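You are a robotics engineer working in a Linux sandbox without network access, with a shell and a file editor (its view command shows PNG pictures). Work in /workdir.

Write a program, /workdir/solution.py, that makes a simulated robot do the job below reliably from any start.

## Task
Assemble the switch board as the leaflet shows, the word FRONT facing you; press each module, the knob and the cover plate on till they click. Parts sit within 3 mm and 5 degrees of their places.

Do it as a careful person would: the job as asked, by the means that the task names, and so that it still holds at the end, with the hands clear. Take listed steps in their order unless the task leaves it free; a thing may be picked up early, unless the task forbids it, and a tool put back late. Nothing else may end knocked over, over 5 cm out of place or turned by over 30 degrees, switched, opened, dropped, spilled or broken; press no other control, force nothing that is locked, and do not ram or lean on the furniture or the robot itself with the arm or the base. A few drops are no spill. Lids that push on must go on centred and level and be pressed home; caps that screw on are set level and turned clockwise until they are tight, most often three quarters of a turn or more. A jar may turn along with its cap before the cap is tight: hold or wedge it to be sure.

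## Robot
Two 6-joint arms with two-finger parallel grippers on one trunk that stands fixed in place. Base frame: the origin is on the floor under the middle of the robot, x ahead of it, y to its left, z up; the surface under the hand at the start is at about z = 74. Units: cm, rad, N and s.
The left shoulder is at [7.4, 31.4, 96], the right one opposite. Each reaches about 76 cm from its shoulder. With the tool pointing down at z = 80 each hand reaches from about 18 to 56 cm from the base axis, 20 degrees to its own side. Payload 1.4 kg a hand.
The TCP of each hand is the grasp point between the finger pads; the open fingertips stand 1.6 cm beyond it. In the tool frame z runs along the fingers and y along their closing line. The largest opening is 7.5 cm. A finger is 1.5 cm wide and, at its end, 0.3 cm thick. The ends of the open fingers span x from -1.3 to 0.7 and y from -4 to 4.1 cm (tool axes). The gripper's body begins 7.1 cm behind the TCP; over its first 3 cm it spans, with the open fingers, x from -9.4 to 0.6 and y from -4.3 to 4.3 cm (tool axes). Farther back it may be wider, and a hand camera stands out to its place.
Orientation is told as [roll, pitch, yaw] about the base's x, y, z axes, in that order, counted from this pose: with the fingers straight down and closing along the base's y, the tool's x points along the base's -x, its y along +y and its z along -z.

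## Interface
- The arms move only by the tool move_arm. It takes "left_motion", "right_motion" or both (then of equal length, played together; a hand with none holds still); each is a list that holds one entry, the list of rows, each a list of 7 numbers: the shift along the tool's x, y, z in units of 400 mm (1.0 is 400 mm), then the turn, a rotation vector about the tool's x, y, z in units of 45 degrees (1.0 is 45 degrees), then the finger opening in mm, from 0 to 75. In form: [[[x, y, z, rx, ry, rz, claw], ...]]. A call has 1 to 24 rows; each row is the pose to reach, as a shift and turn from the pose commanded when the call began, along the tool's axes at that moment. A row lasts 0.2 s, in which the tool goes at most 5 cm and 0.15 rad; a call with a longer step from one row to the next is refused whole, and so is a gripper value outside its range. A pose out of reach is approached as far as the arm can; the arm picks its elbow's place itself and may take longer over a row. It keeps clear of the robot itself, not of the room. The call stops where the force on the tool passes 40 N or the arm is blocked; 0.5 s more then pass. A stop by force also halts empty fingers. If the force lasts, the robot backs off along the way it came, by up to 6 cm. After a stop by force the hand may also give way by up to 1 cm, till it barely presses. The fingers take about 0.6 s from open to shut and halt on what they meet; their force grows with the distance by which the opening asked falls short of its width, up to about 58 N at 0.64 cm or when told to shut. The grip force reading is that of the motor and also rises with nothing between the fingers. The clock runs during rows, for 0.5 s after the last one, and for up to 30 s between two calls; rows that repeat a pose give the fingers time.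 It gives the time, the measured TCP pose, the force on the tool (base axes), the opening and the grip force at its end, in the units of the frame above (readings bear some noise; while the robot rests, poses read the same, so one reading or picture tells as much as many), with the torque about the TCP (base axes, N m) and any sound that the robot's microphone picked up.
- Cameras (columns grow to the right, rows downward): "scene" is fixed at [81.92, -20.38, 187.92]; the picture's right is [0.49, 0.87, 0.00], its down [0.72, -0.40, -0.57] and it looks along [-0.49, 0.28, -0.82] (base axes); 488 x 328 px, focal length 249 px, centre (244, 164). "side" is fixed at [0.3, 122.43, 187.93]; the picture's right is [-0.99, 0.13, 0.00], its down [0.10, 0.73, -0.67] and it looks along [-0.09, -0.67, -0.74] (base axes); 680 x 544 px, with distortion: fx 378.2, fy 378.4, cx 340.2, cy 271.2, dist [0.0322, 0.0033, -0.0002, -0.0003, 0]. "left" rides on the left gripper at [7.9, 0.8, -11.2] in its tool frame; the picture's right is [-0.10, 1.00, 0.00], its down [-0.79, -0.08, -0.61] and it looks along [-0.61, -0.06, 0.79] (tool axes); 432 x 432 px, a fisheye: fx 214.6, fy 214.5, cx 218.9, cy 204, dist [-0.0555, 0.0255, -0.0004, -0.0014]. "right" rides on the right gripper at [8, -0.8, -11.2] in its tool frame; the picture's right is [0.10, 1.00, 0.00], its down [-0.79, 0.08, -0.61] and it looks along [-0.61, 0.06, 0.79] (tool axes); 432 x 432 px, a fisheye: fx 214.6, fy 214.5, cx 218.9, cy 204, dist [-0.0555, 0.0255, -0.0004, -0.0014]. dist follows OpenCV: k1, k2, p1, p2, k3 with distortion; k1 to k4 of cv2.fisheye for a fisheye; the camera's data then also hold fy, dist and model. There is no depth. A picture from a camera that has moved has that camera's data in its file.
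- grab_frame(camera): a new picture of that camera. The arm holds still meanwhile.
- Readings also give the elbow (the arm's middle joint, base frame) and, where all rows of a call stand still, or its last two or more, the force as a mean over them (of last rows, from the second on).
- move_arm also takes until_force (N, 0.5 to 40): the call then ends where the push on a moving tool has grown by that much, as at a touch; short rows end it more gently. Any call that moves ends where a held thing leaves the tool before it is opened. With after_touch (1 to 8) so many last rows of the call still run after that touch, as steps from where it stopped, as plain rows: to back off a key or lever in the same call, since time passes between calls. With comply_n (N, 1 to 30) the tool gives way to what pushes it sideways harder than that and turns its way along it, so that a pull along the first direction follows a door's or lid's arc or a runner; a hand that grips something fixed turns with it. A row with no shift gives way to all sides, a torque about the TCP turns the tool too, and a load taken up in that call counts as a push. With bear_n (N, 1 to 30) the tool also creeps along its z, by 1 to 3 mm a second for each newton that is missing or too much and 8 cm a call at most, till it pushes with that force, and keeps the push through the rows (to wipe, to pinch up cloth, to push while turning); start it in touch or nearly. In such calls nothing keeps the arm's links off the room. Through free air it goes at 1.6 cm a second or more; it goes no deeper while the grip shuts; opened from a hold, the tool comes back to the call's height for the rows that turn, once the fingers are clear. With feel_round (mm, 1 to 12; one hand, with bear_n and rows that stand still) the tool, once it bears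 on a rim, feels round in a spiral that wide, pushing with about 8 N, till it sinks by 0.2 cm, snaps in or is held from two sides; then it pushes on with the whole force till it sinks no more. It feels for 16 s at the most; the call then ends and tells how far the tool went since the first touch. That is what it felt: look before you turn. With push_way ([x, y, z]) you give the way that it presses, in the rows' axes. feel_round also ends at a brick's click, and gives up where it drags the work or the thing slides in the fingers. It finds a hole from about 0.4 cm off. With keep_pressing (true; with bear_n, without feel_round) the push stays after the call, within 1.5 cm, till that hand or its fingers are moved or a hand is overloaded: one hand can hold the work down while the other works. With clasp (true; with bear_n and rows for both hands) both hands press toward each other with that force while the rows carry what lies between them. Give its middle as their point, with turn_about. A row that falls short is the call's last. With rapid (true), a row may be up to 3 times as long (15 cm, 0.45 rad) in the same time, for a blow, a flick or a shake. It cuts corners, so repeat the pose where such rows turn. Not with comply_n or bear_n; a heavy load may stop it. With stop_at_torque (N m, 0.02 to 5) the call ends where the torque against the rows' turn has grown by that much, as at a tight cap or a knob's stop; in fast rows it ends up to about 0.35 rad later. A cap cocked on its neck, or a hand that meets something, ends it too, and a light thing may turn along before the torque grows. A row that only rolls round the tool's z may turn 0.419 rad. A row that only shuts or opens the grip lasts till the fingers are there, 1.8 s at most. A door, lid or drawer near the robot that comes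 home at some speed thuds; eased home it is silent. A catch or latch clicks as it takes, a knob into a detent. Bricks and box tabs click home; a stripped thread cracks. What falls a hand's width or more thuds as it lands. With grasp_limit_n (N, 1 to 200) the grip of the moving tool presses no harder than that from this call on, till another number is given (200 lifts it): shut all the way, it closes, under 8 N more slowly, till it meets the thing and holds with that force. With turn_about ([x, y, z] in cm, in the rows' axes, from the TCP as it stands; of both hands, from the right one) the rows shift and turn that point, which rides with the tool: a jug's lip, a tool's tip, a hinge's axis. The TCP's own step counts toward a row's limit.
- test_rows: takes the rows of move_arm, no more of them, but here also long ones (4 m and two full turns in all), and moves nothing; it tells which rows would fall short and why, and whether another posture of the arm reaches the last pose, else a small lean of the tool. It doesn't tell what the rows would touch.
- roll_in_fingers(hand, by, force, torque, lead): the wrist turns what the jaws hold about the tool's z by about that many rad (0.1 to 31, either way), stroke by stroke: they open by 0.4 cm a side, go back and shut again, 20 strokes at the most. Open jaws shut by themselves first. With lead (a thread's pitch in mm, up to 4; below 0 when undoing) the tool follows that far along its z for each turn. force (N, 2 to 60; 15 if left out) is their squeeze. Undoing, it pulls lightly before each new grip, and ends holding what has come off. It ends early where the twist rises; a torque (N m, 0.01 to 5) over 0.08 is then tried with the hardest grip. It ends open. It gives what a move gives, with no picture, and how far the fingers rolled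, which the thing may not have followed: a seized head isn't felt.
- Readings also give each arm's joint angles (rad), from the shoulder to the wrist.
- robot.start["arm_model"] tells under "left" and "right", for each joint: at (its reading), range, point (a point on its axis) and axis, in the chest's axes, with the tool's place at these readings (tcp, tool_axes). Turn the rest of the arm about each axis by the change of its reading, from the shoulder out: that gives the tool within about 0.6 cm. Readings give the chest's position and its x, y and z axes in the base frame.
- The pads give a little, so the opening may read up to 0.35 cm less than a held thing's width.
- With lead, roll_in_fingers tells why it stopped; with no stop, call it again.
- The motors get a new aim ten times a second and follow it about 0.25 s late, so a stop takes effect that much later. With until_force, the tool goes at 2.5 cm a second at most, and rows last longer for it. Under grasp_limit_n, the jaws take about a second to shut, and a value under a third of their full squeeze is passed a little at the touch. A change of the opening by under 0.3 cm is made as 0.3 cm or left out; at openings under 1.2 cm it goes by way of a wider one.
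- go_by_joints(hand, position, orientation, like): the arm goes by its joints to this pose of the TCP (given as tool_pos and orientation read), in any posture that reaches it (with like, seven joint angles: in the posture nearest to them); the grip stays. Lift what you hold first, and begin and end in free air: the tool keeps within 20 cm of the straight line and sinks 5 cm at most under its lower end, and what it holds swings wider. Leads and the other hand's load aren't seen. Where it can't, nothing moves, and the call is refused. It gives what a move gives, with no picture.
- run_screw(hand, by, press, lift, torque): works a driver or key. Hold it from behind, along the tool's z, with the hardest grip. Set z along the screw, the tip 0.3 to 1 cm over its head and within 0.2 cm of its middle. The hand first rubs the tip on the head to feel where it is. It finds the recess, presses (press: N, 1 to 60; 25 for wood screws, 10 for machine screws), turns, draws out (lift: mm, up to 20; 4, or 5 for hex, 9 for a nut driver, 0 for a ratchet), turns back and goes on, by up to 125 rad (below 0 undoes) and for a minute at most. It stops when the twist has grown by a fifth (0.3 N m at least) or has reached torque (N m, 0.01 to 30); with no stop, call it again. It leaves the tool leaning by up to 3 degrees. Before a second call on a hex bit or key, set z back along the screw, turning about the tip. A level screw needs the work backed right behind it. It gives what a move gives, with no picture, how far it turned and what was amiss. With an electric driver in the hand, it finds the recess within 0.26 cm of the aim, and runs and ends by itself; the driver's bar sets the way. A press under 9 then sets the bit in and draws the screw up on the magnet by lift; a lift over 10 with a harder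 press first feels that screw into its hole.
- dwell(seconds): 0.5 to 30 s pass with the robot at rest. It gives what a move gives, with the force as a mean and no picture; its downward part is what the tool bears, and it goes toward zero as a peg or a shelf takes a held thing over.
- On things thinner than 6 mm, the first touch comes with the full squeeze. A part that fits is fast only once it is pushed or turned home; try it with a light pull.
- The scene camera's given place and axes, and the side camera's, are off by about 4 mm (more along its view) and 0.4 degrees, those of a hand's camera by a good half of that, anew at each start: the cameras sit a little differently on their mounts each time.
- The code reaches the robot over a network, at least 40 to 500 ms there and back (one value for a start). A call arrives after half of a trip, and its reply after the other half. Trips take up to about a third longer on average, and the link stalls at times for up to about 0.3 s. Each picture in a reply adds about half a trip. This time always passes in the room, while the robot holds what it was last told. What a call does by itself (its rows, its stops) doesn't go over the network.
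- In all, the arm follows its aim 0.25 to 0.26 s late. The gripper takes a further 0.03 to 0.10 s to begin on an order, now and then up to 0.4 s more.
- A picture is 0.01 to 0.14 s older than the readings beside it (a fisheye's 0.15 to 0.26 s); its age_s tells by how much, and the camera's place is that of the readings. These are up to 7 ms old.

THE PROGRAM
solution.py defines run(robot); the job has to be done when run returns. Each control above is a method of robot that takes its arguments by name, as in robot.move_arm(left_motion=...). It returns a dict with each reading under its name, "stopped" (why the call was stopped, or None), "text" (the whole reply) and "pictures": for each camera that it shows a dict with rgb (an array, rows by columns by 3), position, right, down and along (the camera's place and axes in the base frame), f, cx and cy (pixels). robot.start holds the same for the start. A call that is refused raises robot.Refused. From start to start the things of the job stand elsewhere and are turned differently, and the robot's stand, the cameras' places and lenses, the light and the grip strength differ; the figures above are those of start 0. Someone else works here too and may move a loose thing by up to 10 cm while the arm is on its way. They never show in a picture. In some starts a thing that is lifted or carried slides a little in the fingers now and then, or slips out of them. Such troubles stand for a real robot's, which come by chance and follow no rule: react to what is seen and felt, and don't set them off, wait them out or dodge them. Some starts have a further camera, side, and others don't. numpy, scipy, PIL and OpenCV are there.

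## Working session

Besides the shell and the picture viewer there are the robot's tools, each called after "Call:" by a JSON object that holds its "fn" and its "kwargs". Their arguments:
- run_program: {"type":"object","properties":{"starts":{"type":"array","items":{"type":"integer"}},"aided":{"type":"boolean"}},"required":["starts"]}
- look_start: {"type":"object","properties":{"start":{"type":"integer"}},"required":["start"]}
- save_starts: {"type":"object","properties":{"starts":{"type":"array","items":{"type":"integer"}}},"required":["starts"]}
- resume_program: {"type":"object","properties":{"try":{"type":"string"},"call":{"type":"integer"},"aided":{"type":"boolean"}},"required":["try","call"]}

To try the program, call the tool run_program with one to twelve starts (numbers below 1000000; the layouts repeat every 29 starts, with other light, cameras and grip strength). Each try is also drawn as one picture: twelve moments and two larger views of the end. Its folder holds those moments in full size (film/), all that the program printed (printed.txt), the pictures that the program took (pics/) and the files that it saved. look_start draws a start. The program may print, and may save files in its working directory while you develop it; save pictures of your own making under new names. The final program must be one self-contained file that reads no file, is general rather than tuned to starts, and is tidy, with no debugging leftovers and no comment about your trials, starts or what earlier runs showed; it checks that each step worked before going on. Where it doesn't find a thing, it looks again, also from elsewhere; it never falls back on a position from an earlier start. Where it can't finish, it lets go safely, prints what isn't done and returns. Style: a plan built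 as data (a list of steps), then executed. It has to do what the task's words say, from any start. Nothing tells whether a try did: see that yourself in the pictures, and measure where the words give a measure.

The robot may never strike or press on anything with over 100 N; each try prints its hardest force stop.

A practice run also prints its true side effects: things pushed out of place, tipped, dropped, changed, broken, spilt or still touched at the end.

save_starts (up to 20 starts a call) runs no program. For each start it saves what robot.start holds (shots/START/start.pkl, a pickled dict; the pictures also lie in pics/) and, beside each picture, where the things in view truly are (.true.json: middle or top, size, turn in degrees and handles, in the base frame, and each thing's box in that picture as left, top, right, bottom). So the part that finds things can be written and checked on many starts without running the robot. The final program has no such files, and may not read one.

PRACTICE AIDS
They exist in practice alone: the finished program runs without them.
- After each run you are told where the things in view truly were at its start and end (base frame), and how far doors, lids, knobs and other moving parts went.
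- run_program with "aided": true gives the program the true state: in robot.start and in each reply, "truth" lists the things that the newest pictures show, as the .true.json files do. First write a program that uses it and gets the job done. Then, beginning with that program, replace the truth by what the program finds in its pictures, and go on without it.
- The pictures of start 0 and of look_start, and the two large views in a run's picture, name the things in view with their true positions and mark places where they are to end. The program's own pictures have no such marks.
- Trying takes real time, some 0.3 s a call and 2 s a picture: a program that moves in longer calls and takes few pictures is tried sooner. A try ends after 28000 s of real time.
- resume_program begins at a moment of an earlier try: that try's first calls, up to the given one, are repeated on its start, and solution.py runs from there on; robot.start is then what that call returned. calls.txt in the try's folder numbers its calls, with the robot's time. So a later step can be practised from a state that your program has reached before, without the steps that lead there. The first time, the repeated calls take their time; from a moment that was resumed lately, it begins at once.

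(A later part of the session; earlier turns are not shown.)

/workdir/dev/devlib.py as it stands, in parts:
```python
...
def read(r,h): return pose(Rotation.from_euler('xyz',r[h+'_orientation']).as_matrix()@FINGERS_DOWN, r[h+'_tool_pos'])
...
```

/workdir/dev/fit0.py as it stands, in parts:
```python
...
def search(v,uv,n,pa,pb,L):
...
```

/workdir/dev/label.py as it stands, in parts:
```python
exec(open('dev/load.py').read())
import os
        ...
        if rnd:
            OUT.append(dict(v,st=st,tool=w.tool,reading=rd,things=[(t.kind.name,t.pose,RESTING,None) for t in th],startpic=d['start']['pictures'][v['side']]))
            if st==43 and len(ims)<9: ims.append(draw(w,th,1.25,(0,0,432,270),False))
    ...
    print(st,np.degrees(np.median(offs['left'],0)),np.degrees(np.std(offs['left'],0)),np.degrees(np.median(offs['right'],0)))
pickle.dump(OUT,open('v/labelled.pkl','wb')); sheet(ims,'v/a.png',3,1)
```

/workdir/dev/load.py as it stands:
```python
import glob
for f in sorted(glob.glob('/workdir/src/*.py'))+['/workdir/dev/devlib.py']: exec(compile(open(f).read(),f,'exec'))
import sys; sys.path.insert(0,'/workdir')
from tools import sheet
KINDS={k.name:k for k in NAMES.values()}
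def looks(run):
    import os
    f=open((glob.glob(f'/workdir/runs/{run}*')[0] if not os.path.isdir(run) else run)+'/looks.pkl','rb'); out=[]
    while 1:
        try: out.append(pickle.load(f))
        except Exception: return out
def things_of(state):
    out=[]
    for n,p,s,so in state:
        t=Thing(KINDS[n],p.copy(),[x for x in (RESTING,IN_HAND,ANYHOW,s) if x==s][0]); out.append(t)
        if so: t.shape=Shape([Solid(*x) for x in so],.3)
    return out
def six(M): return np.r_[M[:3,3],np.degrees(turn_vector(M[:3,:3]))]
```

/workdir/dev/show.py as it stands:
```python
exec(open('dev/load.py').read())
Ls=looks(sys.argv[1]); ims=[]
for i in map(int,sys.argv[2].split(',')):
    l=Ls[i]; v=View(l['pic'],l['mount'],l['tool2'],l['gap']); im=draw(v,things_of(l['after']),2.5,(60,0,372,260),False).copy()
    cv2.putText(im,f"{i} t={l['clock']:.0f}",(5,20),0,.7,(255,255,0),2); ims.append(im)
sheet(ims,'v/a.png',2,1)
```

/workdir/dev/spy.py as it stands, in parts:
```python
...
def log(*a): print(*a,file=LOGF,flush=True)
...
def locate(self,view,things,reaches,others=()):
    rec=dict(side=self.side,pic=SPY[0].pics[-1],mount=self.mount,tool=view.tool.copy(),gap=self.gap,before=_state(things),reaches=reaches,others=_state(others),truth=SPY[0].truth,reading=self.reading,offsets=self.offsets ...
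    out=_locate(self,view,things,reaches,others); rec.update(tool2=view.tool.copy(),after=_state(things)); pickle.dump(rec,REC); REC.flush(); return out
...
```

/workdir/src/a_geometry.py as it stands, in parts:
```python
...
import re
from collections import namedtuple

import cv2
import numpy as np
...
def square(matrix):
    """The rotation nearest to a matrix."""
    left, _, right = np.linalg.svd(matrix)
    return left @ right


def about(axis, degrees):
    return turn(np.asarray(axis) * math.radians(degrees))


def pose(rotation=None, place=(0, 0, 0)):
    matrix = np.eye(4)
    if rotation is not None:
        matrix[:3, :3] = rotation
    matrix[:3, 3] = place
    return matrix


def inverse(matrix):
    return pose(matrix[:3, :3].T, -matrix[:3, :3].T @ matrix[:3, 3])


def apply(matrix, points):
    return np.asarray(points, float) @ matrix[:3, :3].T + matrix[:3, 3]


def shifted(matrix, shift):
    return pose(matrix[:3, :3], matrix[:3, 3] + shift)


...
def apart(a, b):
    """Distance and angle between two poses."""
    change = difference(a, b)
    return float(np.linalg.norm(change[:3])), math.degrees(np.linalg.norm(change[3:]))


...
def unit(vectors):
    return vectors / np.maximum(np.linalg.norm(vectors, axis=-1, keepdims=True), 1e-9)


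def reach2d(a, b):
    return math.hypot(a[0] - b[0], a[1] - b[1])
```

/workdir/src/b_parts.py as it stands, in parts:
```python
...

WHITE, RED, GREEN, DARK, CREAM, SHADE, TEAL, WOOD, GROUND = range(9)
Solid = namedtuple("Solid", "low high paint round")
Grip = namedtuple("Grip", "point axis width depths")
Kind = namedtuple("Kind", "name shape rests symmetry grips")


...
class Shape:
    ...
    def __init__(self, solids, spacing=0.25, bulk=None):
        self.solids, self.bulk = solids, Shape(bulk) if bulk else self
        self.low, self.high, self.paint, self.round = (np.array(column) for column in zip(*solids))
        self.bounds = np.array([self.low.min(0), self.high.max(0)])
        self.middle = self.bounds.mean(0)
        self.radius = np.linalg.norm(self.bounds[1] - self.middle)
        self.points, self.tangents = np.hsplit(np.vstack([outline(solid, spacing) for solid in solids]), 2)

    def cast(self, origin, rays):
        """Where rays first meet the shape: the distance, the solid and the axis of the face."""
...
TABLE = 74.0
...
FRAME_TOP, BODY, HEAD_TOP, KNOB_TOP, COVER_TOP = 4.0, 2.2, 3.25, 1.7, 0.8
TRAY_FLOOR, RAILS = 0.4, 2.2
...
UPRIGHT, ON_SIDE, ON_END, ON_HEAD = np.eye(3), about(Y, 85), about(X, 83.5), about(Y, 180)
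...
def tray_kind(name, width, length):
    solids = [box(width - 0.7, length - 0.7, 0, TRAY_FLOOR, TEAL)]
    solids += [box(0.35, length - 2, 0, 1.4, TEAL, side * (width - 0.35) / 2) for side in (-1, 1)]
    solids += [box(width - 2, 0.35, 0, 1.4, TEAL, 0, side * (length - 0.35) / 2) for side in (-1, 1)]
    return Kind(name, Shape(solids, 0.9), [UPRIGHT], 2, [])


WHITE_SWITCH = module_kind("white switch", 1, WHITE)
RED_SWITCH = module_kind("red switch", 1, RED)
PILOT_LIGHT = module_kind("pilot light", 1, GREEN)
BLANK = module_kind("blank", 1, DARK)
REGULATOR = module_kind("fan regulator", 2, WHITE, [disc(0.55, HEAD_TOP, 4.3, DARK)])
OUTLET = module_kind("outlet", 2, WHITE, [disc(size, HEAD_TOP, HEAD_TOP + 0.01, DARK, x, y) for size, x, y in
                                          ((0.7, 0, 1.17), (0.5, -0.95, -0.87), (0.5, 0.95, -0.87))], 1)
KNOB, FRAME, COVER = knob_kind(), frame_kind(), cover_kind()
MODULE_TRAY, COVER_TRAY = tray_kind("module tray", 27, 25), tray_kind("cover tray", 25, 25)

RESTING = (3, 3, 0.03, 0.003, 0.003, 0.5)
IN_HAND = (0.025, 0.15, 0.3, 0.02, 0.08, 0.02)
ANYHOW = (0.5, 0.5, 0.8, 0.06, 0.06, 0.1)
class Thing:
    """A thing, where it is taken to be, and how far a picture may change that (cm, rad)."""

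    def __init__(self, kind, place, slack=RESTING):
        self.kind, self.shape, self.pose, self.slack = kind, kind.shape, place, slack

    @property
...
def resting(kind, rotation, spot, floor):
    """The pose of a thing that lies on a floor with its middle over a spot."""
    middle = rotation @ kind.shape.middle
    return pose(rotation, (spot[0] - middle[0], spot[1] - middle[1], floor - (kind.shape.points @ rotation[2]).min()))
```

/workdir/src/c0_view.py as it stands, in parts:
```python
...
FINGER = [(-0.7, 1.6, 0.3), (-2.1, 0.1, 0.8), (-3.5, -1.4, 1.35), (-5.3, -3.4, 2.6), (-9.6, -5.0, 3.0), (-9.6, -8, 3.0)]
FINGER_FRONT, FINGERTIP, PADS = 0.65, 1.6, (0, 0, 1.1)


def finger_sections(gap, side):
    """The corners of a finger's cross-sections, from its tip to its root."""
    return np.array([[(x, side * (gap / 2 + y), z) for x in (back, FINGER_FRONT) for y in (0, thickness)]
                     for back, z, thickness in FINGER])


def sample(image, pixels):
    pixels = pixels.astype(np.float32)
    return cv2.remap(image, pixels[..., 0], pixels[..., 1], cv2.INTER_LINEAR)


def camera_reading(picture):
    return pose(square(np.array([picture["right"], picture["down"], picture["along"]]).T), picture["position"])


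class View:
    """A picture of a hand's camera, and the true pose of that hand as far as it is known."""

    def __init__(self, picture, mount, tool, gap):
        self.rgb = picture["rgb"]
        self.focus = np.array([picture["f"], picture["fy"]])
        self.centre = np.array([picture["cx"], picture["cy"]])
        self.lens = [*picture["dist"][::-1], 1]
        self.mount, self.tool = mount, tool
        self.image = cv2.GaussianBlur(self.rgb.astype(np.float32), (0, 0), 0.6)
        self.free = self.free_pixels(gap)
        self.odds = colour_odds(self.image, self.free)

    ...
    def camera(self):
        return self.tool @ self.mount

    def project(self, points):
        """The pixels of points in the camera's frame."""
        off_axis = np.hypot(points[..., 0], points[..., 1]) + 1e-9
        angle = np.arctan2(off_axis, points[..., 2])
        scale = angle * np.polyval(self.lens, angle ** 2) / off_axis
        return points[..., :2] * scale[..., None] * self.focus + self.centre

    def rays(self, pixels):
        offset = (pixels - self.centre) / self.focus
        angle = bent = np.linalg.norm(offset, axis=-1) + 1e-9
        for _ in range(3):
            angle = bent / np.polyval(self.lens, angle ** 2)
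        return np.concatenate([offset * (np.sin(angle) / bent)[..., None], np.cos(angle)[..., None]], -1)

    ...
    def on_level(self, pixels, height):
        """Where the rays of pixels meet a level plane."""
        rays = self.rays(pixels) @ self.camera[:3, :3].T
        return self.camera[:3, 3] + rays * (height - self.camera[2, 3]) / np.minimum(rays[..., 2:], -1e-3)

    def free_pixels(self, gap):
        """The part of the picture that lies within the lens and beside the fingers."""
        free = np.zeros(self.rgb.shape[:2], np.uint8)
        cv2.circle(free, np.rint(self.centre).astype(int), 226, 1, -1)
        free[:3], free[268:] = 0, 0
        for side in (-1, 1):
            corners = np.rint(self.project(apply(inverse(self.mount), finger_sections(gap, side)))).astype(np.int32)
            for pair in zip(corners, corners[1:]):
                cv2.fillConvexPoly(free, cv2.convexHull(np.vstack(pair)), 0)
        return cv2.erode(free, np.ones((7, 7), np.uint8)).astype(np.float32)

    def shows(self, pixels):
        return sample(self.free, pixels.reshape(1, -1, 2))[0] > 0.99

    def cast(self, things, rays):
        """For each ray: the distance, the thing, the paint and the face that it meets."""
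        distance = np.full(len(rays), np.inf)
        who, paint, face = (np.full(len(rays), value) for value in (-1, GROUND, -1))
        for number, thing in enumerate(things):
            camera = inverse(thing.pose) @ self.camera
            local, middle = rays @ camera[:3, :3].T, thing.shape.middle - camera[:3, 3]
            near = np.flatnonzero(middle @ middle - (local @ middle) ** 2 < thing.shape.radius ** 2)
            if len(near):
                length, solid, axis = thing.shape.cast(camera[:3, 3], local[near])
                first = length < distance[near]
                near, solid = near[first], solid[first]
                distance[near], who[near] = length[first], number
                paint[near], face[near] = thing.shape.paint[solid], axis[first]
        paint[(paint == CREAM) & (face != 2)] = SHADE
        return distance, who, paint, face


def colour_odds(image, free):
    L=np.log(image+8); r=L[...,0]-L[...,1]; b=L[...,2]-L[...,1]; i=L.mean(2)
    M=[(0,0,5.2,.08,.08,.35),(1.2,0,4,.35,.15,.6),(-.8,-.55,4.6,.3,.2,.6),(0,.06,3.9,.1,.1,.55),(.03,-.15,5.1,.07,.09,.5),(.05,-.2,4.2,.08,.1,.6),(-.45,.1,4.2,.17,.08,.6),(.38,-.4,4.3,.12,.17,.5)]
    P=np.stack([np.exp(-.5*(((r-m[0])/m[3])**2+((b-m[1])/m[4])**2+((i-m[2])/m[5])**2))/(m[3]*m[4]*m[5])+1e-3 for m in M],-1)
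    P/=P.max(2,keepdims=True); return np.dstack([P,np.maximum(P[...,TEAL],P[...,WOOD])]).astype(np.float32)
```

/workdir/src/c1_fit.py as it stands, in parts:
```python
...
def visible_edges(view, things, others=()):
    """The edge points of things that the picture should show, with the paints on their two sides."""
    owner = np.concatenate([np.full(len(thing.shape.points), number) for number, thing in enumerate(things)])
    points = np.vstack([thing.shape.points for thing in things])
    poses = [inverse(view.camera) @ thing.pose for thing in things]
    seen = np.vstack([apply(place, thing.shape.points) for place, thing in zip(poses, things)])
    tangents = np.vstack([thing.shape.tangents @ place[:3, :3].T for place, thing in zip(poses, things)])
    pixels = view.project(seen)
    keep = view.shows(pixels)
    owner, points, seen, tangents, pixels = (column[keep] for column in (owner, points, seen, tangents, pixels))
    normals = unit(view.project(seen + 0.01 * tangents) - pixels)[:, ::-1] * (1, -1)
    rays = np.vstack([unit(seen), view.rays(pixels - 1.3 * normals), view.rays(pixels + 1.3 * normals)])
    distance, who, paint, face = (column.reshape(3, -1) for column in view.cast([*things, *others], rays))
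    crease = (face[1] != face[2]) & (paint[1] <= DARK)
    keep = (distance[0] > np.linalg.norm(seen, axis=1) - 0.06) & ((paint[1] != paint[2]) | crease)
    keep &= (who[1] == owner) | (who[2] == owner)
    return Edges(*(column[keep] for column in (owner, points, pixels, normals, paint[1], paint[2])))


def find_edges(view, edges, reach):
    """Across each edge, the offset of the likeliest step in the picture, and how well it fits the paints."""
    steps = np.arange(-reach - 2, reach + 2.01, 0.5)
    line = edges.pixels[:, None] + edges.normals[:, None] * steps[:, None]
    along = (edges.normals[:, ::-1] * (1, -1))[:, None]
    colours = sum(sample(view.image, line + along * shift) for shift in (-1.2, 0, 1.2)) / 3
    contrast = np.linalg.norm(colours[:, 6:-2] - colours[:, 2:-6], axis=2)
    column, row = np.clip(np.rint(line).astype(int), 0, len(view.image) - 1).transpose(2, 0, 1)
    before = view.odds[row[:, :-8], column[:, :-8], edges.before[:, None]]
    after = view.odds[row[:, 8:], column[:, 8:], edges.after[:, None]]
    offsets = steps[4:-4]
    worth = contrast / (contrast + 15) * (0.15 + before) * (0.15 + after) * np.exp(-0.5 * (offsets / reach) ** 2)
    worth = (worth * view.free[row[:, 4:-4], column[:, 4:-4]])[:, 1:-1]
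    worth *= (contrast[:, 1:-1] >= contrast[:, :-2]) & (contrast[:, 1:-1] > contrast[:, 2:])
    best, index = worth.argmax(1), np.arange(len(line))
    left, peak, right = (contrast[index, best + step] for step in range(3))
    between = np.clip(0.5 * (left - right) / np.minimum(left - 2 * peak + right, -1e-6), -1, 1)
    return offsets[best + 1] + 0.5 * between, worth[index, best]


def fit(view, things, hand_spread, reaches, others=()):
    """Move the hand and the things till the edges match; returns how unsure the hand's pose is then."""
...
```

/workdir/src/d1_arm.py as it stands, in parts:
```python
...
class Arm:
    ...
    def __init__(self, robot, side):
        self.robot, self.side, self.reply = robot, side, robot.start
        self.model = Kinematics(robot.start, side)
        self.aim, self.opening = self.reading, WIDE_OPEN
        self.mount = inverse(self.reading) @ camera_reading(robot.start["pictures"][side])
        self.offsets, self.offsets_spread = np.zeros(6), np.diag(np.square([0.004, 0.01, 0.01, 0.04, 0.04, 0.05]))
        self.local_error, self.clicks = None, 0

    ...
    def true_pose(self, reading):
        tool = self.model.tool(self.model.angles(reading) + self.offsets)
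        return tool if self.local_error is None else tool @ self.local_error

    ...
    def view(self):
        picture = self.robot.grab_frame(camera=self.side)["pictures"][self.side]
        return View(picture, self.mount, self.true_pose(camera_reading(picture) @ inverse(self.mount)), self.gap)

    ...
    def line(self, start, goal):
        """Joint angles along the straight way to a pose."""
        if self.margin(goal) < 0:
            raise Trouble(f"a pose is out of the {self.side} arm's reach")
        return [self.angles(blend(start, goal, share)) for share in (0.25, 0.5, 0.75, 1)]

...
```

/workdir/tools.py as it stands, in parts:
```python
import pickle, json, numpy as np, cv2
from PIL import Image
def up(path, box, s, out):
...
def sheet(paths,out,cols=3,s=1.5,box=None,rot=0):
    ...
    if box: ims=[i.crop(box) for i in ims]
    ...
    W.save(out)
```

View /workdir/v/a.png

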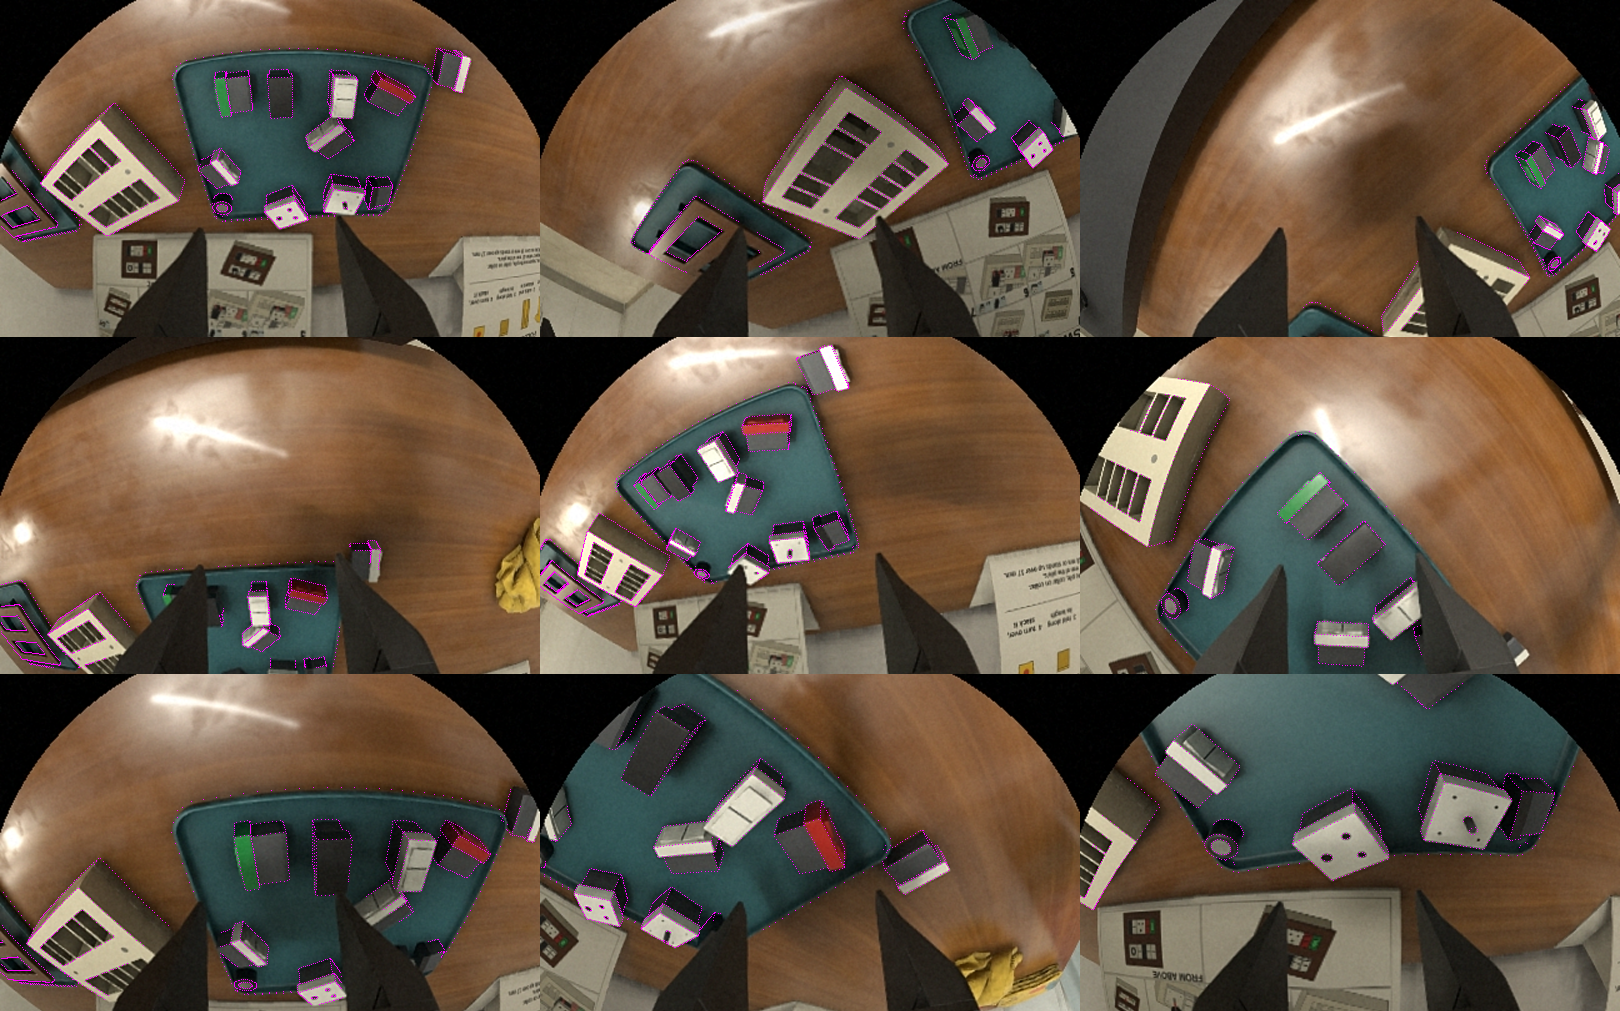

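```bash
cd /workdir && cat > dev/col1.py <<'EOF'
exec(open('dev/load.py').read())
def F(c): L=np.log(c+6); return np.stack([L[...,0]-L[...,1],L[...,2]-L[...,1],L.mean(-1)],-1)
def ref(rgb): a=F(cv2.GaussianBlur(rgb.astype(np.float32),(0,0),.6)[:268]).reshape(-1,3); return np.median(a[(a[:,0]>.15)&(a[:,1]<-.1)],0)
V=pickle.load(open('v/labelled.pkl','rb')); rng=np.random.default_rng(0)
from PIL import Image
sp={'rgb':np.array(Image.open('runs/014_start30/pics/000_left.png').convert('RGB'))}
V+=[dict(l,tool=l['tool2'],things=l['after']+l.get('others',[]),startpic=sp,st=30) for l in looks('014')[4:114:4]]
X_={k:[] for k in range(8)}; dw=[]
px=np.stack(np.meshgrid(np.arange(432.),np.arange(270.)),-1)
for d in V:
    v=View(d['pic'],d['mount'],d['tool'],d['gap']); th=things_of(d['things']); dist,w,p,f=[c.reshape(270,432) for c in v.cast(th,v.rays(px.reshape(-1,2)))]
    g=v.on_level(px,74); p=np.minimum(p,WOOD); ok=(v.free[:270]>0)&(((w>=0)&(dist<38))|((w<0)&(g[...,0]>25)&(g[...,0]<66)&(abs(g[...,1])<50)))
    key=p.astype(np.uint8); ok&=cv2.erode(key,np.ones((5,5)))==cv2.dilate(key,np.ones((5,5)))
    r0=ref(d['startpic']['rgb']); x=F(v.image[:270])-r0; dw.append((d['st'],(ref(d['pic']['rgb'])-r0)[2]))
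    for k in range(8):
        a=x[ok&(p==k)]
        if len(a): X_[k].append(a[rng.permutation(len(a))[:max(len(a)//(40 if k>5 else 6),min(len(a),40))]])
dw=np.array(dw); print([(int(s),dw[dw[:,0]==s,1].mean().round(2),dw[dw[:,0]==s,1].std().round(2)) for s in set(dw[:,0])])
X_={k:np.vstack(x) for k,x in X_.items()}; pickle.dump(X_,open('v/col1.pkl','wb'))
import PIL.ImageDraw
ims=[]
for ax,rg in(((0,2),((-1.6,1.4),(-2.2,1.5))),((0,1),((-1.6,1.4),(-.6,.8)))):
  for k in range(8):
    H=np.histogram2d(X_[k][:,ax[1]],X_[k][:,ax[0]],(150,190),(rg[1],rg[0]))[0][::-1]; im=np.dstack([(255*np.log1p(H)/np.log1p(H.max())).astype(np.uint8)]*3).copy()
    cv2.line(im,(int(190*1.26/3),0),(int(190*1.26/3),150),(255,0,0)); cv2.putText(im,'WHITE RED GREEN DARK CREAM SHADE TEAL WOOD'.split()[k],(2,12),0,.45,(255,255,0)); ims.append(im)
sheet(ims,'v/a.png',8,1)
EOF
python3 dev/col1.py
```

```text
[(33, np.float64(-0.1), np.float64(0.12)), (36, np.float64(-0.08), np.float64(0.1)), (37, np.float64(-0.2), np.float64(0.08)), (38, np.float64(-0.1), np.float64(0.08)), (41, np.float64(-0.14), np.float64(0.11)), (43, np.float64(-0.11), np.float64(0.12)), (51, np.float64(-0.1), np.float64(0.09)), (57, np.float64(-0.05), np.float64(0.09)), (30, np.float64(-0.1), np.float64(0.08))]
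```

View /workdir/v/a.png

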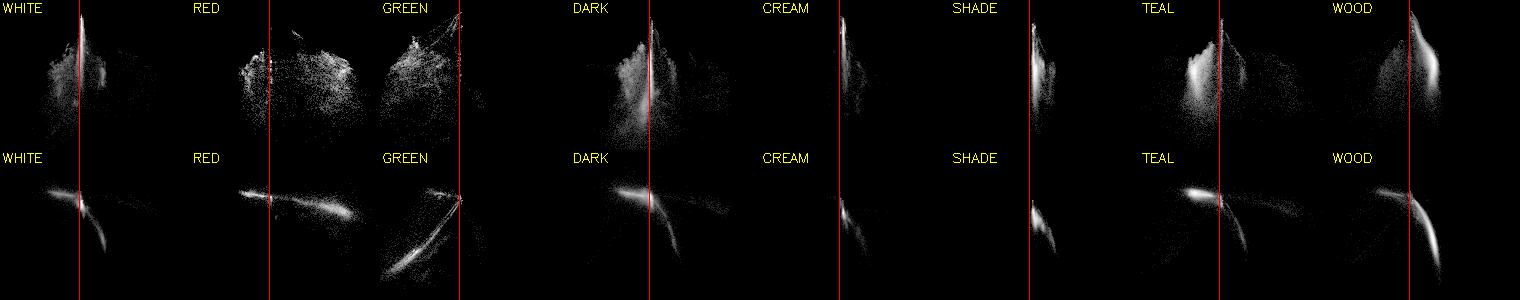

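```bash
cd /workdir && cat > dev/col2.py <<'EOF'
import pickle,numpy as np
np.set_printoptions(suppress=True,precision=2,linewidth=200)
X=pickle.load(open('v/col1.pkl','rb')); N='WHITE RED GREEN DARK CREAM SHADE TEAL WOOD'.split()
I=[(0,-.33,.32,.8),(0,-.33,.32,.1),(1,.75,.2,-.3),(1,.3,.3,-.8),(2,-1.1,-.15,0),(2,-.7,.1,.3),(2,-.9,0,-.8),(3,-.37,.37,-.3),(3,-.4,.38,-1.2),(4,-.29,.23,.7),(4,-.27,.2,.1),(5,-.26,.17,-.2),(5,-.2,.15,-.7),(6,-.75,.42,-.35),(6,-.55,.38,.1),(6,-.65,.42,-1),(7,0,0,-.05),(7,-.1,.13,.2),(7,-.22,.26,.6),(7,-.02,.05,-.7)]
K=np.array([i[0] for i in I]); M=np.array([i[1:] for i in I],float); S=np.tile([.07,.05,.3],(len(I),1)); S[(K==1)|(K==2)]=[.2,.12,.35]; W=np.array([1/(K==k).sum() for k in K])
def dens(x): return W*np.exp(-.5*(((x[:,None]-M)/S)**2).sum(2))/S.prod(1)/15.75
rng=np.random.default_rng(0); X={k:x[rng.permutation(len(x))[:30000]] for k,x in X.items()}
for it in range(40):
    for k in range(8):
        D=dens(X[k]); own=K==k; cont=np.where(own,1,np.where(K>=6,.12 if k<6 else .01,.012)); R=D*cont; R=(R/(R.sum(1,keepdims=True)+.004))[:,own]
        n=R.sum(0); W[own]=n/n.sum(); m=R.T@X[k]/n[:,None]; M[own]=m; S[own]=np.sqrt(R.T@X[k]**2/n[:,None]-m**2+np.array([.018,.018,.08])**2)
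for k in range(8):
    D=dens(X[k]); P=np.stack([D[:,K==j].sum(1) for j in range(8)],1); print(N[k],np.bincount(P.argmax(1),minlength=8)/len(P))
for k in range(8): print(f'    {N[k]}: ['+', '.join('(%.2f, %.2f, %.2f, %.2f, %.2f, %.2f, %.2f)'%(W[i],*M[i],*S[i]) for i in np.flatnonzero(K==k))+'],')
EOF
python3 dev/col2.py
```

```text
WHITE [0.7  0.   0.   0.09 0.03 0.02 0.11 0.05]
RED [0.   0.7  0.   0.1  0.   0.   0.19 0.  ]
GREEN [0.03 0.   0.83 0.05 0.   0.   0.08 0.  ]
DARK [0.05 0.02 0.   0.64 0.   0.01 0.25 0.02]
CREAM [0.03 0.   0.   0.   0.86 0.1  0.   0.01]
SHADE [0.02 0.   0.   0.   0.09 0.86 0.   0.03]
TEAL [0.03 0.01 0.   0.1  0.   0.   0.84 0.02]
WOOD [0.02 0.   0.   0.01 0.   0.01 0.02 0.92]
    WHITE: [(0.89, -0.31, 0.29, 0.59, 0.02, 0.03, 0.32), (0.11, -0.35, 0.31, -0.18, 0.04, 0.05, 0.27)],
    RED: [(0.77, 0.70, 0.24, -0.36, 0.15, 0.04, 0.37), (0.23, 0.05, 0.33, -0.31, 0.36, 0.04, 0.49)],
    GREEN: [(0.40, -1.06, -0.17, 0.12, 0.07, 0.04, 0.25), (0.25, -0.71, 0.04, 0.06, 0.16, 0.13, 0.50), (0.34, -1.24, -0.27, -0.37, 0.14, 0.06, 0.34)],
    DARK: [(0.57, -0.33, 0.35, -0.27, 0.03, 0.03, 0.34), (0.43, -0.49, 0.37, -0.86, 0.13, 0.04, 0.56)],
    CREAM: [(0.89, -0.28, 0.22, 0.70, 0.02, 0.03, 0.19), (0.11, -0.26, 0.18, 0.11, 0.03, 0.03, 0.26)],
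    SHADE: [(0.79, -0.26, 0.17, -0.22, 0.03, 0.04, 0.32), (0.21, -0.19, 0.12, -0.30, 0.05, 0.04, 0.27)],
    TEAL: [(0.65, -0.72, 0.39, -0.32, 0.06, 0.03, 0.25), (0.23, -0.55, 0.38, 0.01, 0.07, 0.02, 0.23), (0.12, -0.61, 0.37, -0.91, 0.14, 0.04, 0.31)],
    WOOD: [(0.45, 0.04, -0.07, -0.18, 0.03, 0.05, 0.20), (0.14, -0.09, 0.15, 0.21, 0.04, 0.04, 0.18), (0.09, -0.20, 0.26, 0.61, 0.04, 0.04, 0.21), (0.31, -0.01, 0.04, -0.05, 0.03, 0.04, 0.24)],
```

```bash
cd /workdir && python3 - <<'EOF'
p='src/b_parts.py'; s=open(p).read()
s=s.replace("WHITE, RED, GREEN, DARK, CREAM, SHADE, TEAL, WOOD, GROUND = range(9)","WHITE, RED, GREEN, DARK, CREAM, SHADE, TEAL, WOOD = range(8)")
s=s.replace("RESTING = (3, 3, 0.03, 0.003, 0.003, 0.5)","RESTING = (0.8, 0.8, 0.03, 0.003, 0.003, 0.15)")
s=s.replace('''MODULE_TRAY, COVER_TRAY = tray_kind("module tray", 27, 25), tray_kind("cover tray", 25, 25)
''','''MODULE_TRAY, COVER_TRAY = tray_kind("module tray", 27, 25), tray_kind("cover tray", 25, 25)
TRAYS = [MODULE_TRAY, COVER_TRAY]
PARTS = [WHITE_SWITCH, RED_SWITCH, PILOT_LIGHT, BLANK, REGULATOR, OUTLET, KNOB]
''')
open(p,'w').write(s)
p='src/c0_view.py'; s=open(p).read()
s=s[:s.index("def colour_odds")].rstrip()+"\n"
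s=s.replace("def camera_reading(picture):",'''def tones(rgb):
    """Redness, blueness and brightness, all logarithmic."""
    levels = np.log(rgb + np.float32(6))
    return np.dstack([levels[..., 0] - levels[..., 1], levels[..., 2] - levels[..., 1], levels.mean(2)])


def wood_tone(picture):
    """The tone of the table in a picture: the measure for that camera's colours."""
    every = tones(picture["rgb"][:GRIPPER_ROW]).reshape(-1, 3)
    return np.median(every[(every[:, 0] > 0.15) & (every[:, 1] < -0.1)], axis=0)


def paint_odds(tone):
    """For each pixel, how likely each paint is, as a share of the likeliest one."""
    odds = np.full((*tone.shape[:2], len(PAINT_TONES)), 0.02, np.float32)
    for paint, clusters in PAINT_TONES.items():
        for share, mean, spread in clusters:
            squares = np.square((tone - np.float32(mean)) / np.float32(spread)) @ np.ones(3, np.float32)
            odds[..., paint] += share / math.prod(spread) * np.exp(-0.5 * np.minimum(squares, 80))
    return odds / odds.max(2, keepdims=True)


def camera_reading(picture):''')
s=s.replace('''FINGER_FRONT, FINGERTIP, PADS = 0.65, 1.6, (0, 0, 1.1)
''','''FINGER_FRONT, FINGERTIP, PADS = 0.65, 1.6, (0, 0, 1.1)
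GRIPPER_ROW, SIGHT = 268, 40.0

# For each paint: the share, mean and spread of its tones in light, shade and gloss, measured from the table's tone.
PAINT_TONES = {
    WHITE: [(0.89, (-0.31, 0.29, 0.59), (0.03, 0.03, 0.32)), (0.11, (-0.33, 0.31, -0.18), (0.04, 0.05, 0.27))],
    RED: [(0.85, (0.70, 0.24, -0.36), (0.15, 0.05, 0.4)), (0.15, (0.3, 0.3, -0.4), (0.2, 0.05, 0.6))],
    GREEN: [(0.7, (-1.12, -0.2, -0.1), (0.14, 0.08, 0.4)), (0.3, (-0.71, 0.04, 0.06), (0.16, 0.13, 0.50))],
    DARK: [(0.57, (-0.33, 0.35, -0.3), (0.03, 0.03, 0.34)), (0.43, (-0.36, 0.37, -1.2), (0.07, 0.06, 0.4))],
    CREAM: [(0.89, (-0.28, 0.22, 0.70), (0.025, 0.03, 0.19)), (0.11, (-0.26, 0.18, 0.11), (0.03, 0.03, 0.26))],
    SHADE: [(0.79, (-0.26, 0.17, -0.22), (0.03, 0.04, 0.32)), (0.21, (-0.19, 0.12, -0.30), (0.05, 0.04, 0.27))],
    TEAL: [(0.65, (-0.72, 0.39, -0.32), (0.06, 0.03, 0.25)), (0.23, (-0.55, 0.38, 0.01), (0.07, 0.03, 0.23)),
           (0.12, (-0.65, 0.39, -0.91), (0.11, 0.05, 0.31))],
    WOOD: [(0.77, (0.02, -0.03, -0.13), (0.04, 0.07, 0.25)), (0.14, (-0.09, 0.15, 0.21), (0.04, 0.04, 0.18)),
           (0.09, (-0.20, 0.26, 0.61), (0.04, 0.04, 0.21))],
}
''')
s=s.replace("def __init__(self, picture, mount, tool, gap):","def __init__(self, picture, mount, tool, gap, wood):")
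s=s.replace("self.odds = colour_odds(self.image, self.free)","self.odds = paint_odds(tones(self.image) - wood)\n        self.scores = np.log(self.odds + 0.03) * self.free[..., None]")
s=s.replace("free[:3], free[268:] = 0, 0","free[:3], free[GRIPPER_ROW:] = 0, 0").replace("(-1, GROUND, -1)","(-1, WOOD, -1)")
s=s.replace('''    def cast(self, things, rays):''','''    def share_in_sight(self, thing):
        points = apply(inverse(self.camera) @ thing.pose, thing.shape.points)
        return np.mean(self.shows(self.project(points)) & (np.linalg.norm(points, axis=1) < SIGHT))

    def gains(self, pixels, things):
        """How much better each paint would explain pixels than the things do, and how far off these are."""
        distance, _, paint, _ = self.cast(things, self.rays(pixels))
        column, row = np.clip(np.rint(pixels).astype(int), 0, len(self.scores) - 1).T
        return self.scores[row, column] - self.scores[row, column, paint][:, None], distance

    def cast(self, things, rays):''')
open(p,'w').write(s)
p='src/c1_fit.py'; s=open(p).read()
s=s.replace("keep = view.shows(pixels)\n","keep = view.shows(pixels) & (np.linalg.norm(seen, axis=1) < SIGHT)\n")
s=s.replace("    owner, points, seen, tangents, pixels = (column[keep]","    owner, points, seen, tangents, pixels = (column[keep]")
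s=s.replace("(0.15 + before) * (0.15 + after)","(0.1 + before) ** 0.7 * (0.1 + after) ** 0.7")
open(p,'w').write(s)
p='src/d1_arm.py'; s=open(p).read()
s=s.replace('''        self.offsets, self.offsets_spread = np.zeros(6), np.diag(np.square([0.004, 0.01, 0.01, 0.04, 0.04, 0.05]))''','''        self.wood = wood_tone(robot.start["pictures"][side])
        self.offsets, self.offsets_spread = np.zeros(6), np.diag(np.square([0.006, 0.012, 0.018, 0.06, 0.03, 0.04]))''')
s=s.replace("        return View(picture, self.mount, self.true_pose(camera_reading(picture) @ inverse(self.mount)), self.gap)","        tool = self.true_pose(camera_reading(picture) @ inverse(self.mount))\n        return View(picture, self.mount, tool, self.gap, self.wood)")
open(p,'w').write(s)
p='dev/spy.py'; s=open(p).read(); s=s.replace("mount=self.mount,","mount=self.mount,wood=self.wood,"); open(p,'w').write(s)
EOF
cat > src/c2_find.py <<'EOF'

# ---------------------------------------------------------------- finding things

Search = namedtuple("Search", "kinds paints height cell span step")
SEARCHES = [Search(TRAYS, [TEAL], 0.6, 0.5, 8, 4), Search([FRAME], [CREAM], FRAME_TOP, 0.35, 6, 5),
            Search([COVER], [WOOD], COVER_TOP, 0.35, 6, 4), Search(PARTS, [WHITE, RED, GREEN, DARK], 1.6, 0.17, 2.4, 15)]
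WORK_AREA = np.array([(18, -58), (72, 56)])
HAND_KNOWN = np.eye(6) * 1e-10
SUPPORTED = 0.35


def support(view, things, others=()):
    """For each thing: how many points of its edges should show, and how well the picture bears them out."""
    edges = visible_edges(view, things, others)
    worth = find_edges(view, edges, 2)[1] if len(edges.owner) else []
    counts = np.bincount(edges.owner, minlength=len(things))
    return counts, np.bincount(edges.owner, worth, len(things)) / np.maximum(counts, 1)


def gain(view, thing, others):
    """How much better a thing explains the pixels that it covers than what would be there without it."""
    outline_pixels = view.pixels(apply(thing.pose, thing.shape.points))
    low, high = np.clip([outline_pixels.min(0) - 1, outline_pixels.max(0) + 2], 0, len(view.free)).astype(int)
    stride = 1 + int((high - low).max() / 70)
    pixels = np.mgrid[low[0]:high[0]:stride, low[1]:high[1]:stride].reshape(2, -1).T
    gains, behind = view.gains(pixels, others)
    distance, _, paint, _ = view.cast([thing], view.rays(pixels))
    shown = np.flatnonzero(distance < behind)
    return gains[shown, paint[shown]].sum() * stride ** 2, len(shown) * stride ** 2


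def floor_under(spot, kind, others):
    """The height of what a thing would rest on at a spot."""
    for other in others:
        if np.less(np.abs(apply(inverse(other.pose), (*spot[:2], 0))[:2]), other.shape.bounds[1, :2]).all():
            if other.kind in TRAYS and kind not in TRAYS:
                return TABLE + (RAILS if kind is COVER else TRAY_FLOOR)
            if other.kind is FRAME and kind in PARTS:
                return TABLE + FRAME_TOP
    return TABLE


def guesses(view, search, models, others, spot):
    """Slide each model over the picture round a spot, in all its ways of lying; the best fits come first."""
    floor = floor_under(spot, models[0].kind, others)
    inner = int(1.25 * max(model.shape.radius for model in models) / search.cell) + 3
    slide = int(search.span / search.cell)
    steps = search.cell * np.arange(-inner - slide, inner + slide + 1)
    grid = np.dstack(np.meshgrid(spot[0] + steps, spot[1] + steps, floor + search.height))
    grid = np.stack(np.meshgrid(spot[0] + steps, spot[1] + steps, floor + search.height), -1)[:, :, 0]
    gains, distance = view.gains(view.pixels(grid).reshape(-1, 2), others)
    hidden = distance.reshape(grid.shape[:2]) < np.linalg.norm(grid - view.camera[:3, 3], axis=2) - 1.5
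    gains = np.ascontiguousarray((gains.T.reshape(-1, *hidden.shape) * ~hidden))
    rays = unit(apply(inverse(view.camera), grid[slide:-slide, slide:-slide].reshape(-1, 3)))
    found = []
    for model in models:
        for rest, period in ways_of_lying(model.kind):
            for yaw in range(0, period, search.step):
                guess = model.at(resting(model.kind, about(Z, yaw) @ rest, spot, floor))
                _, who, paint, _ = (column.reshape(2 * inner + 1, -1) for column in view.cast([guess], rays))
                totals = sum(cv2.matchTemplate(gains[one], np.float32((paint == one) & (who == 0)), cv2.TM_CCORR)
                             for one in np.unique(paint[who == 0]))
                _, total, _, place = cv2.minMaxLoc(totals)
                guess.pose = shifted(guess.pose, search.cell * (np.r_[place, slide] - slide))
                found.append((total, guess))
    return [guess for _, guess in sorted(found, key=lambda entry: -entry[0])]


def ways_of_lying(kind):
    """The rests that differ in look, and for each the turn after which the look repeats."""
    rests = [rest for number, rest in enumerate(kind.rests) if kind.symmetry == 1 or number not in (2, 4) or rest is ON_HEAD]
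    return [(rest, 360 // kind.symmetry if abs(rest[2, 2]) > 0.9 else 360) for rest in rests]


def alike(a, b):
    """Whether two guesses come to the same thing in much the same pose."""
    turns = (pose(about(Z, 360 * n / a.kind.symmetry)) for n in range(a.kind.symmetry))
    return a.kind is b.kind and any(np.less(apart(a.pose @ twist, b.pose), (1.5, 25)).all() for twist in turns)


def recognise(view, search, models, others, spot, tries=7):
    """The thing that lies at a spot, or None."""
    tried, rated = [], []
    for guess in guesses(view, search, models, others, spot):
        if any(alike(guess, other) for other in tried):
            continue
        tried.append(guess.at(guess.pose))
        guess.pose = resting(guess.kind, guess.pose[:3, :3], guess.middle, floor_under(guess.middle, guess.kind, others))
        fit(view, [guess], HAND_KNOWN, (6, 4, 3, 2.5), others)
        (total, area), (counts, supports) = gain(view, guess, others), support(view, [guess], others)
        rated.append((total * supports[0], total / max(area, 1), supports[0], guess))
        if len(tried) == tries:
            break
    DEBUG[:] = sorted(rated, key=lambda entry: -entry[0])
    _, mean_gain, supported, best = max(rated, key=lambda entry: entry[0])
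    return best if mean_gain > 0.8 and supported > SUPPORTED else None


def odd_spots(view, search, things):
    """Where the picture has patches of the sought paints that the things don't account for; large ones first."""
    pixels = np.mgrid[0:view.free.shape[1]:2, 0:GRIPPER_ROW:2].T
    places = view.on_level(pixels, TABLE + search.height + TRAY_FLOOR)
    odd = view.gains(pixels.reshape(-1, 2), things)[0][:, search.paints].max(1).reshape(pixels.shape[:2]) > 2
    distance = np.linalg.norm(places - view.camera[:3, 3], axis=2)
    odd &= (places[..., :2] > WORK_AREA[0]).all(2) & (places[..., :2] < WORK_AREA[1]).all(2) & (distance < SIGHT)
    odd = cv2.morphologyEx(odd.astype(np.uint8), cv2.MORPH_OPEN, np.ones((3, 3), np.uint8))
    areas, points = (2 * distance[odd > 0] / view.focus[0]) ** 2, places[odd > 0]
    spots, radius = [], search.kinds[0].shape.radius
    while len(points):
        centres = points[::1 + len(points) // 400]
        near = np.linalg.norm(centres[:, None] - points, axis=2) < 0.75 * radius
        best = near[(near @ areas).argmax()]
        if areas[best].sum() < 0.25 * radius ** 2:
            break
        spots.append(np.average(points[best], 0, areas[best]))
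        left = np.linalg.norm(points - spots[-1], axis=1) > radius
        areas, points = areas[left], points[left]
    return spots


def discover(view, search, models, things):
    """Add the things to the list that the picture shows and the list lacks."""
    tried = []
    while models and len(tried) < 20:
        spots = [spot for spot in odd_spots(view, search, things) if all(reach2d(spot, old) > 1.2 for old in tried)]
        if not spots:
            return
        tried.append(spots[0])
        if view.share_in_sight(models[0].at(resting(models[0].kind, UPRIGHT, spots[0], TABLE))) > 0.6:
            if thing := recognise(view, search, models, things, spots[0]):
                things.append(thing)
                models = [model for model in models if model.kind in PARTS or model.kind is not thing.kind]
DEBUG=[]
EOF
sed -i '/grid = np.dstack/d' src/c2_find.py
python3 - <<'EOF'
p='/workdir/src/b_parts.py'; s=open(p).read()
s=s.replace('''    def __init__(self, kind, place, slack=RESTING):
        self.kind, self.shape, self.pose, self.slack = kind, kind.shape, place, slack
''','''    def __init__(self, kind, place=None, slack=RESTING, shape=None):
        self.kind, self.pose, self.slack, self.shape = kind, place, slack, shape or kind.shape

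    def at(self, place):
        return Thing(self.kind, place, shape=self.shape)
''')
s=s.replace('''Kind = namedtuple("Kind", "name shape rests symmetry grips")
''','''

@dataclass(eq=False)
class Kind:
    name: str
    shape: "Shape"
    rests: list
    symmetry: int
    grips: list
''')
open(p,'w').write(s)
p='/workdir/src/a_geometry.py'; s=open(p).read()
s=s.replace("from collections import namedtuple\n","from collections import namedtuple\nfrom dataclasses import dataclass\n"); open(p,'w').write(s)
p='/workdir/src/c1_fit.py'; s=open(p).read()
s=s.replace("    owner, points, seen, tangents, pixels = (column[keep] for column in (owner, points, seen, tangents, pixels))\n","    owner, points, seen, tangents, pixels = (column[keep] for column in (owner, points, seen, tangents, pixels))\n")
open(p,'w').write(s)
p='/workdir/dev/show.py'; s=open(p).read(); s=s.replace("l['gap'])","l['gap'],l['wood'])"); open(p,'w').write(s)
EOF
cat > dev/sup.py <<'EOF'
exec(open('dev/load.py').read())
V=pickle.load(open('v/labelled.pkl','rb')); out=[]
for d in V:
    v=View(d['pic'],d['mount'],d['tool'],d['gap'],wood_tone(d['startpic'])); th=things_of(d['things'])
    c,s=support(v,th); d['sup']=(c*s).sum()/c.sum(); out.append('%d:%.2f'%(d['st'],d['sup']))
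print(' '.join(out))
EOF
python3 dev/sup.py
```

```text
33:0.07 33:0.18 33:0.10 33:0.03 33:0.05 33:0.06 33:0.16 33:0.09 33:0.11 33:0.04 33:0.05 33:0.07 33:0.05 33:0.43 33:0.63 36:0.06 36:0.10 36:0.11 36:0.14 36:0.15 36:0.06 36:0.07 36:0.09 36:0.06 36:0.08 36:0.07 36:0.11 36:0.42 36:0.54 37:0.65 37:0.69 37:0.67 37:0.44 37:0.67 37:0.65 37:0.62 37:0.59 37:0.62 37:0.59 37:0.63 37:0.62 37:0.60 37:0.70 38:0.15 38:0.07 38:0.06 38:0.18 38:0.13 38:0.20 38:0.06 38:0.08 38:0.12 38:0.06 38:0.07 38:0.50 38:0.72 41:0.12 41:0.18 41:0.11 41:0.06 41:0.11 41:0.10 41:0.09 41:0.04 41:0.11 41:0.08 41:0.14 41:0.11 41:0.64 41:0.76 43:0.62 43:0.74 43:0.67 43:0.67 43:0.64 43:0.72 43:0.63 43:0.59 43:0.69 43:0.60 43:0.75 43:0.60 43:0.46 43:0.59 43:0.79 51:0.34 51:0.44 51:0.32 51:0.29 51:0.30 51:0.26 51:0.19 51:0.23 51:0.25 51:0.19 51:0.24 51:0.61 51:0.65 57:0.57 57:0.55 57:0.58 57:0.62 57:0.52 57:0.57 57:0.60 57:0.58 57:0.62 57:0.18 57:0.63 57:0.10 57:0.52 57:0.54 57:0.69
```

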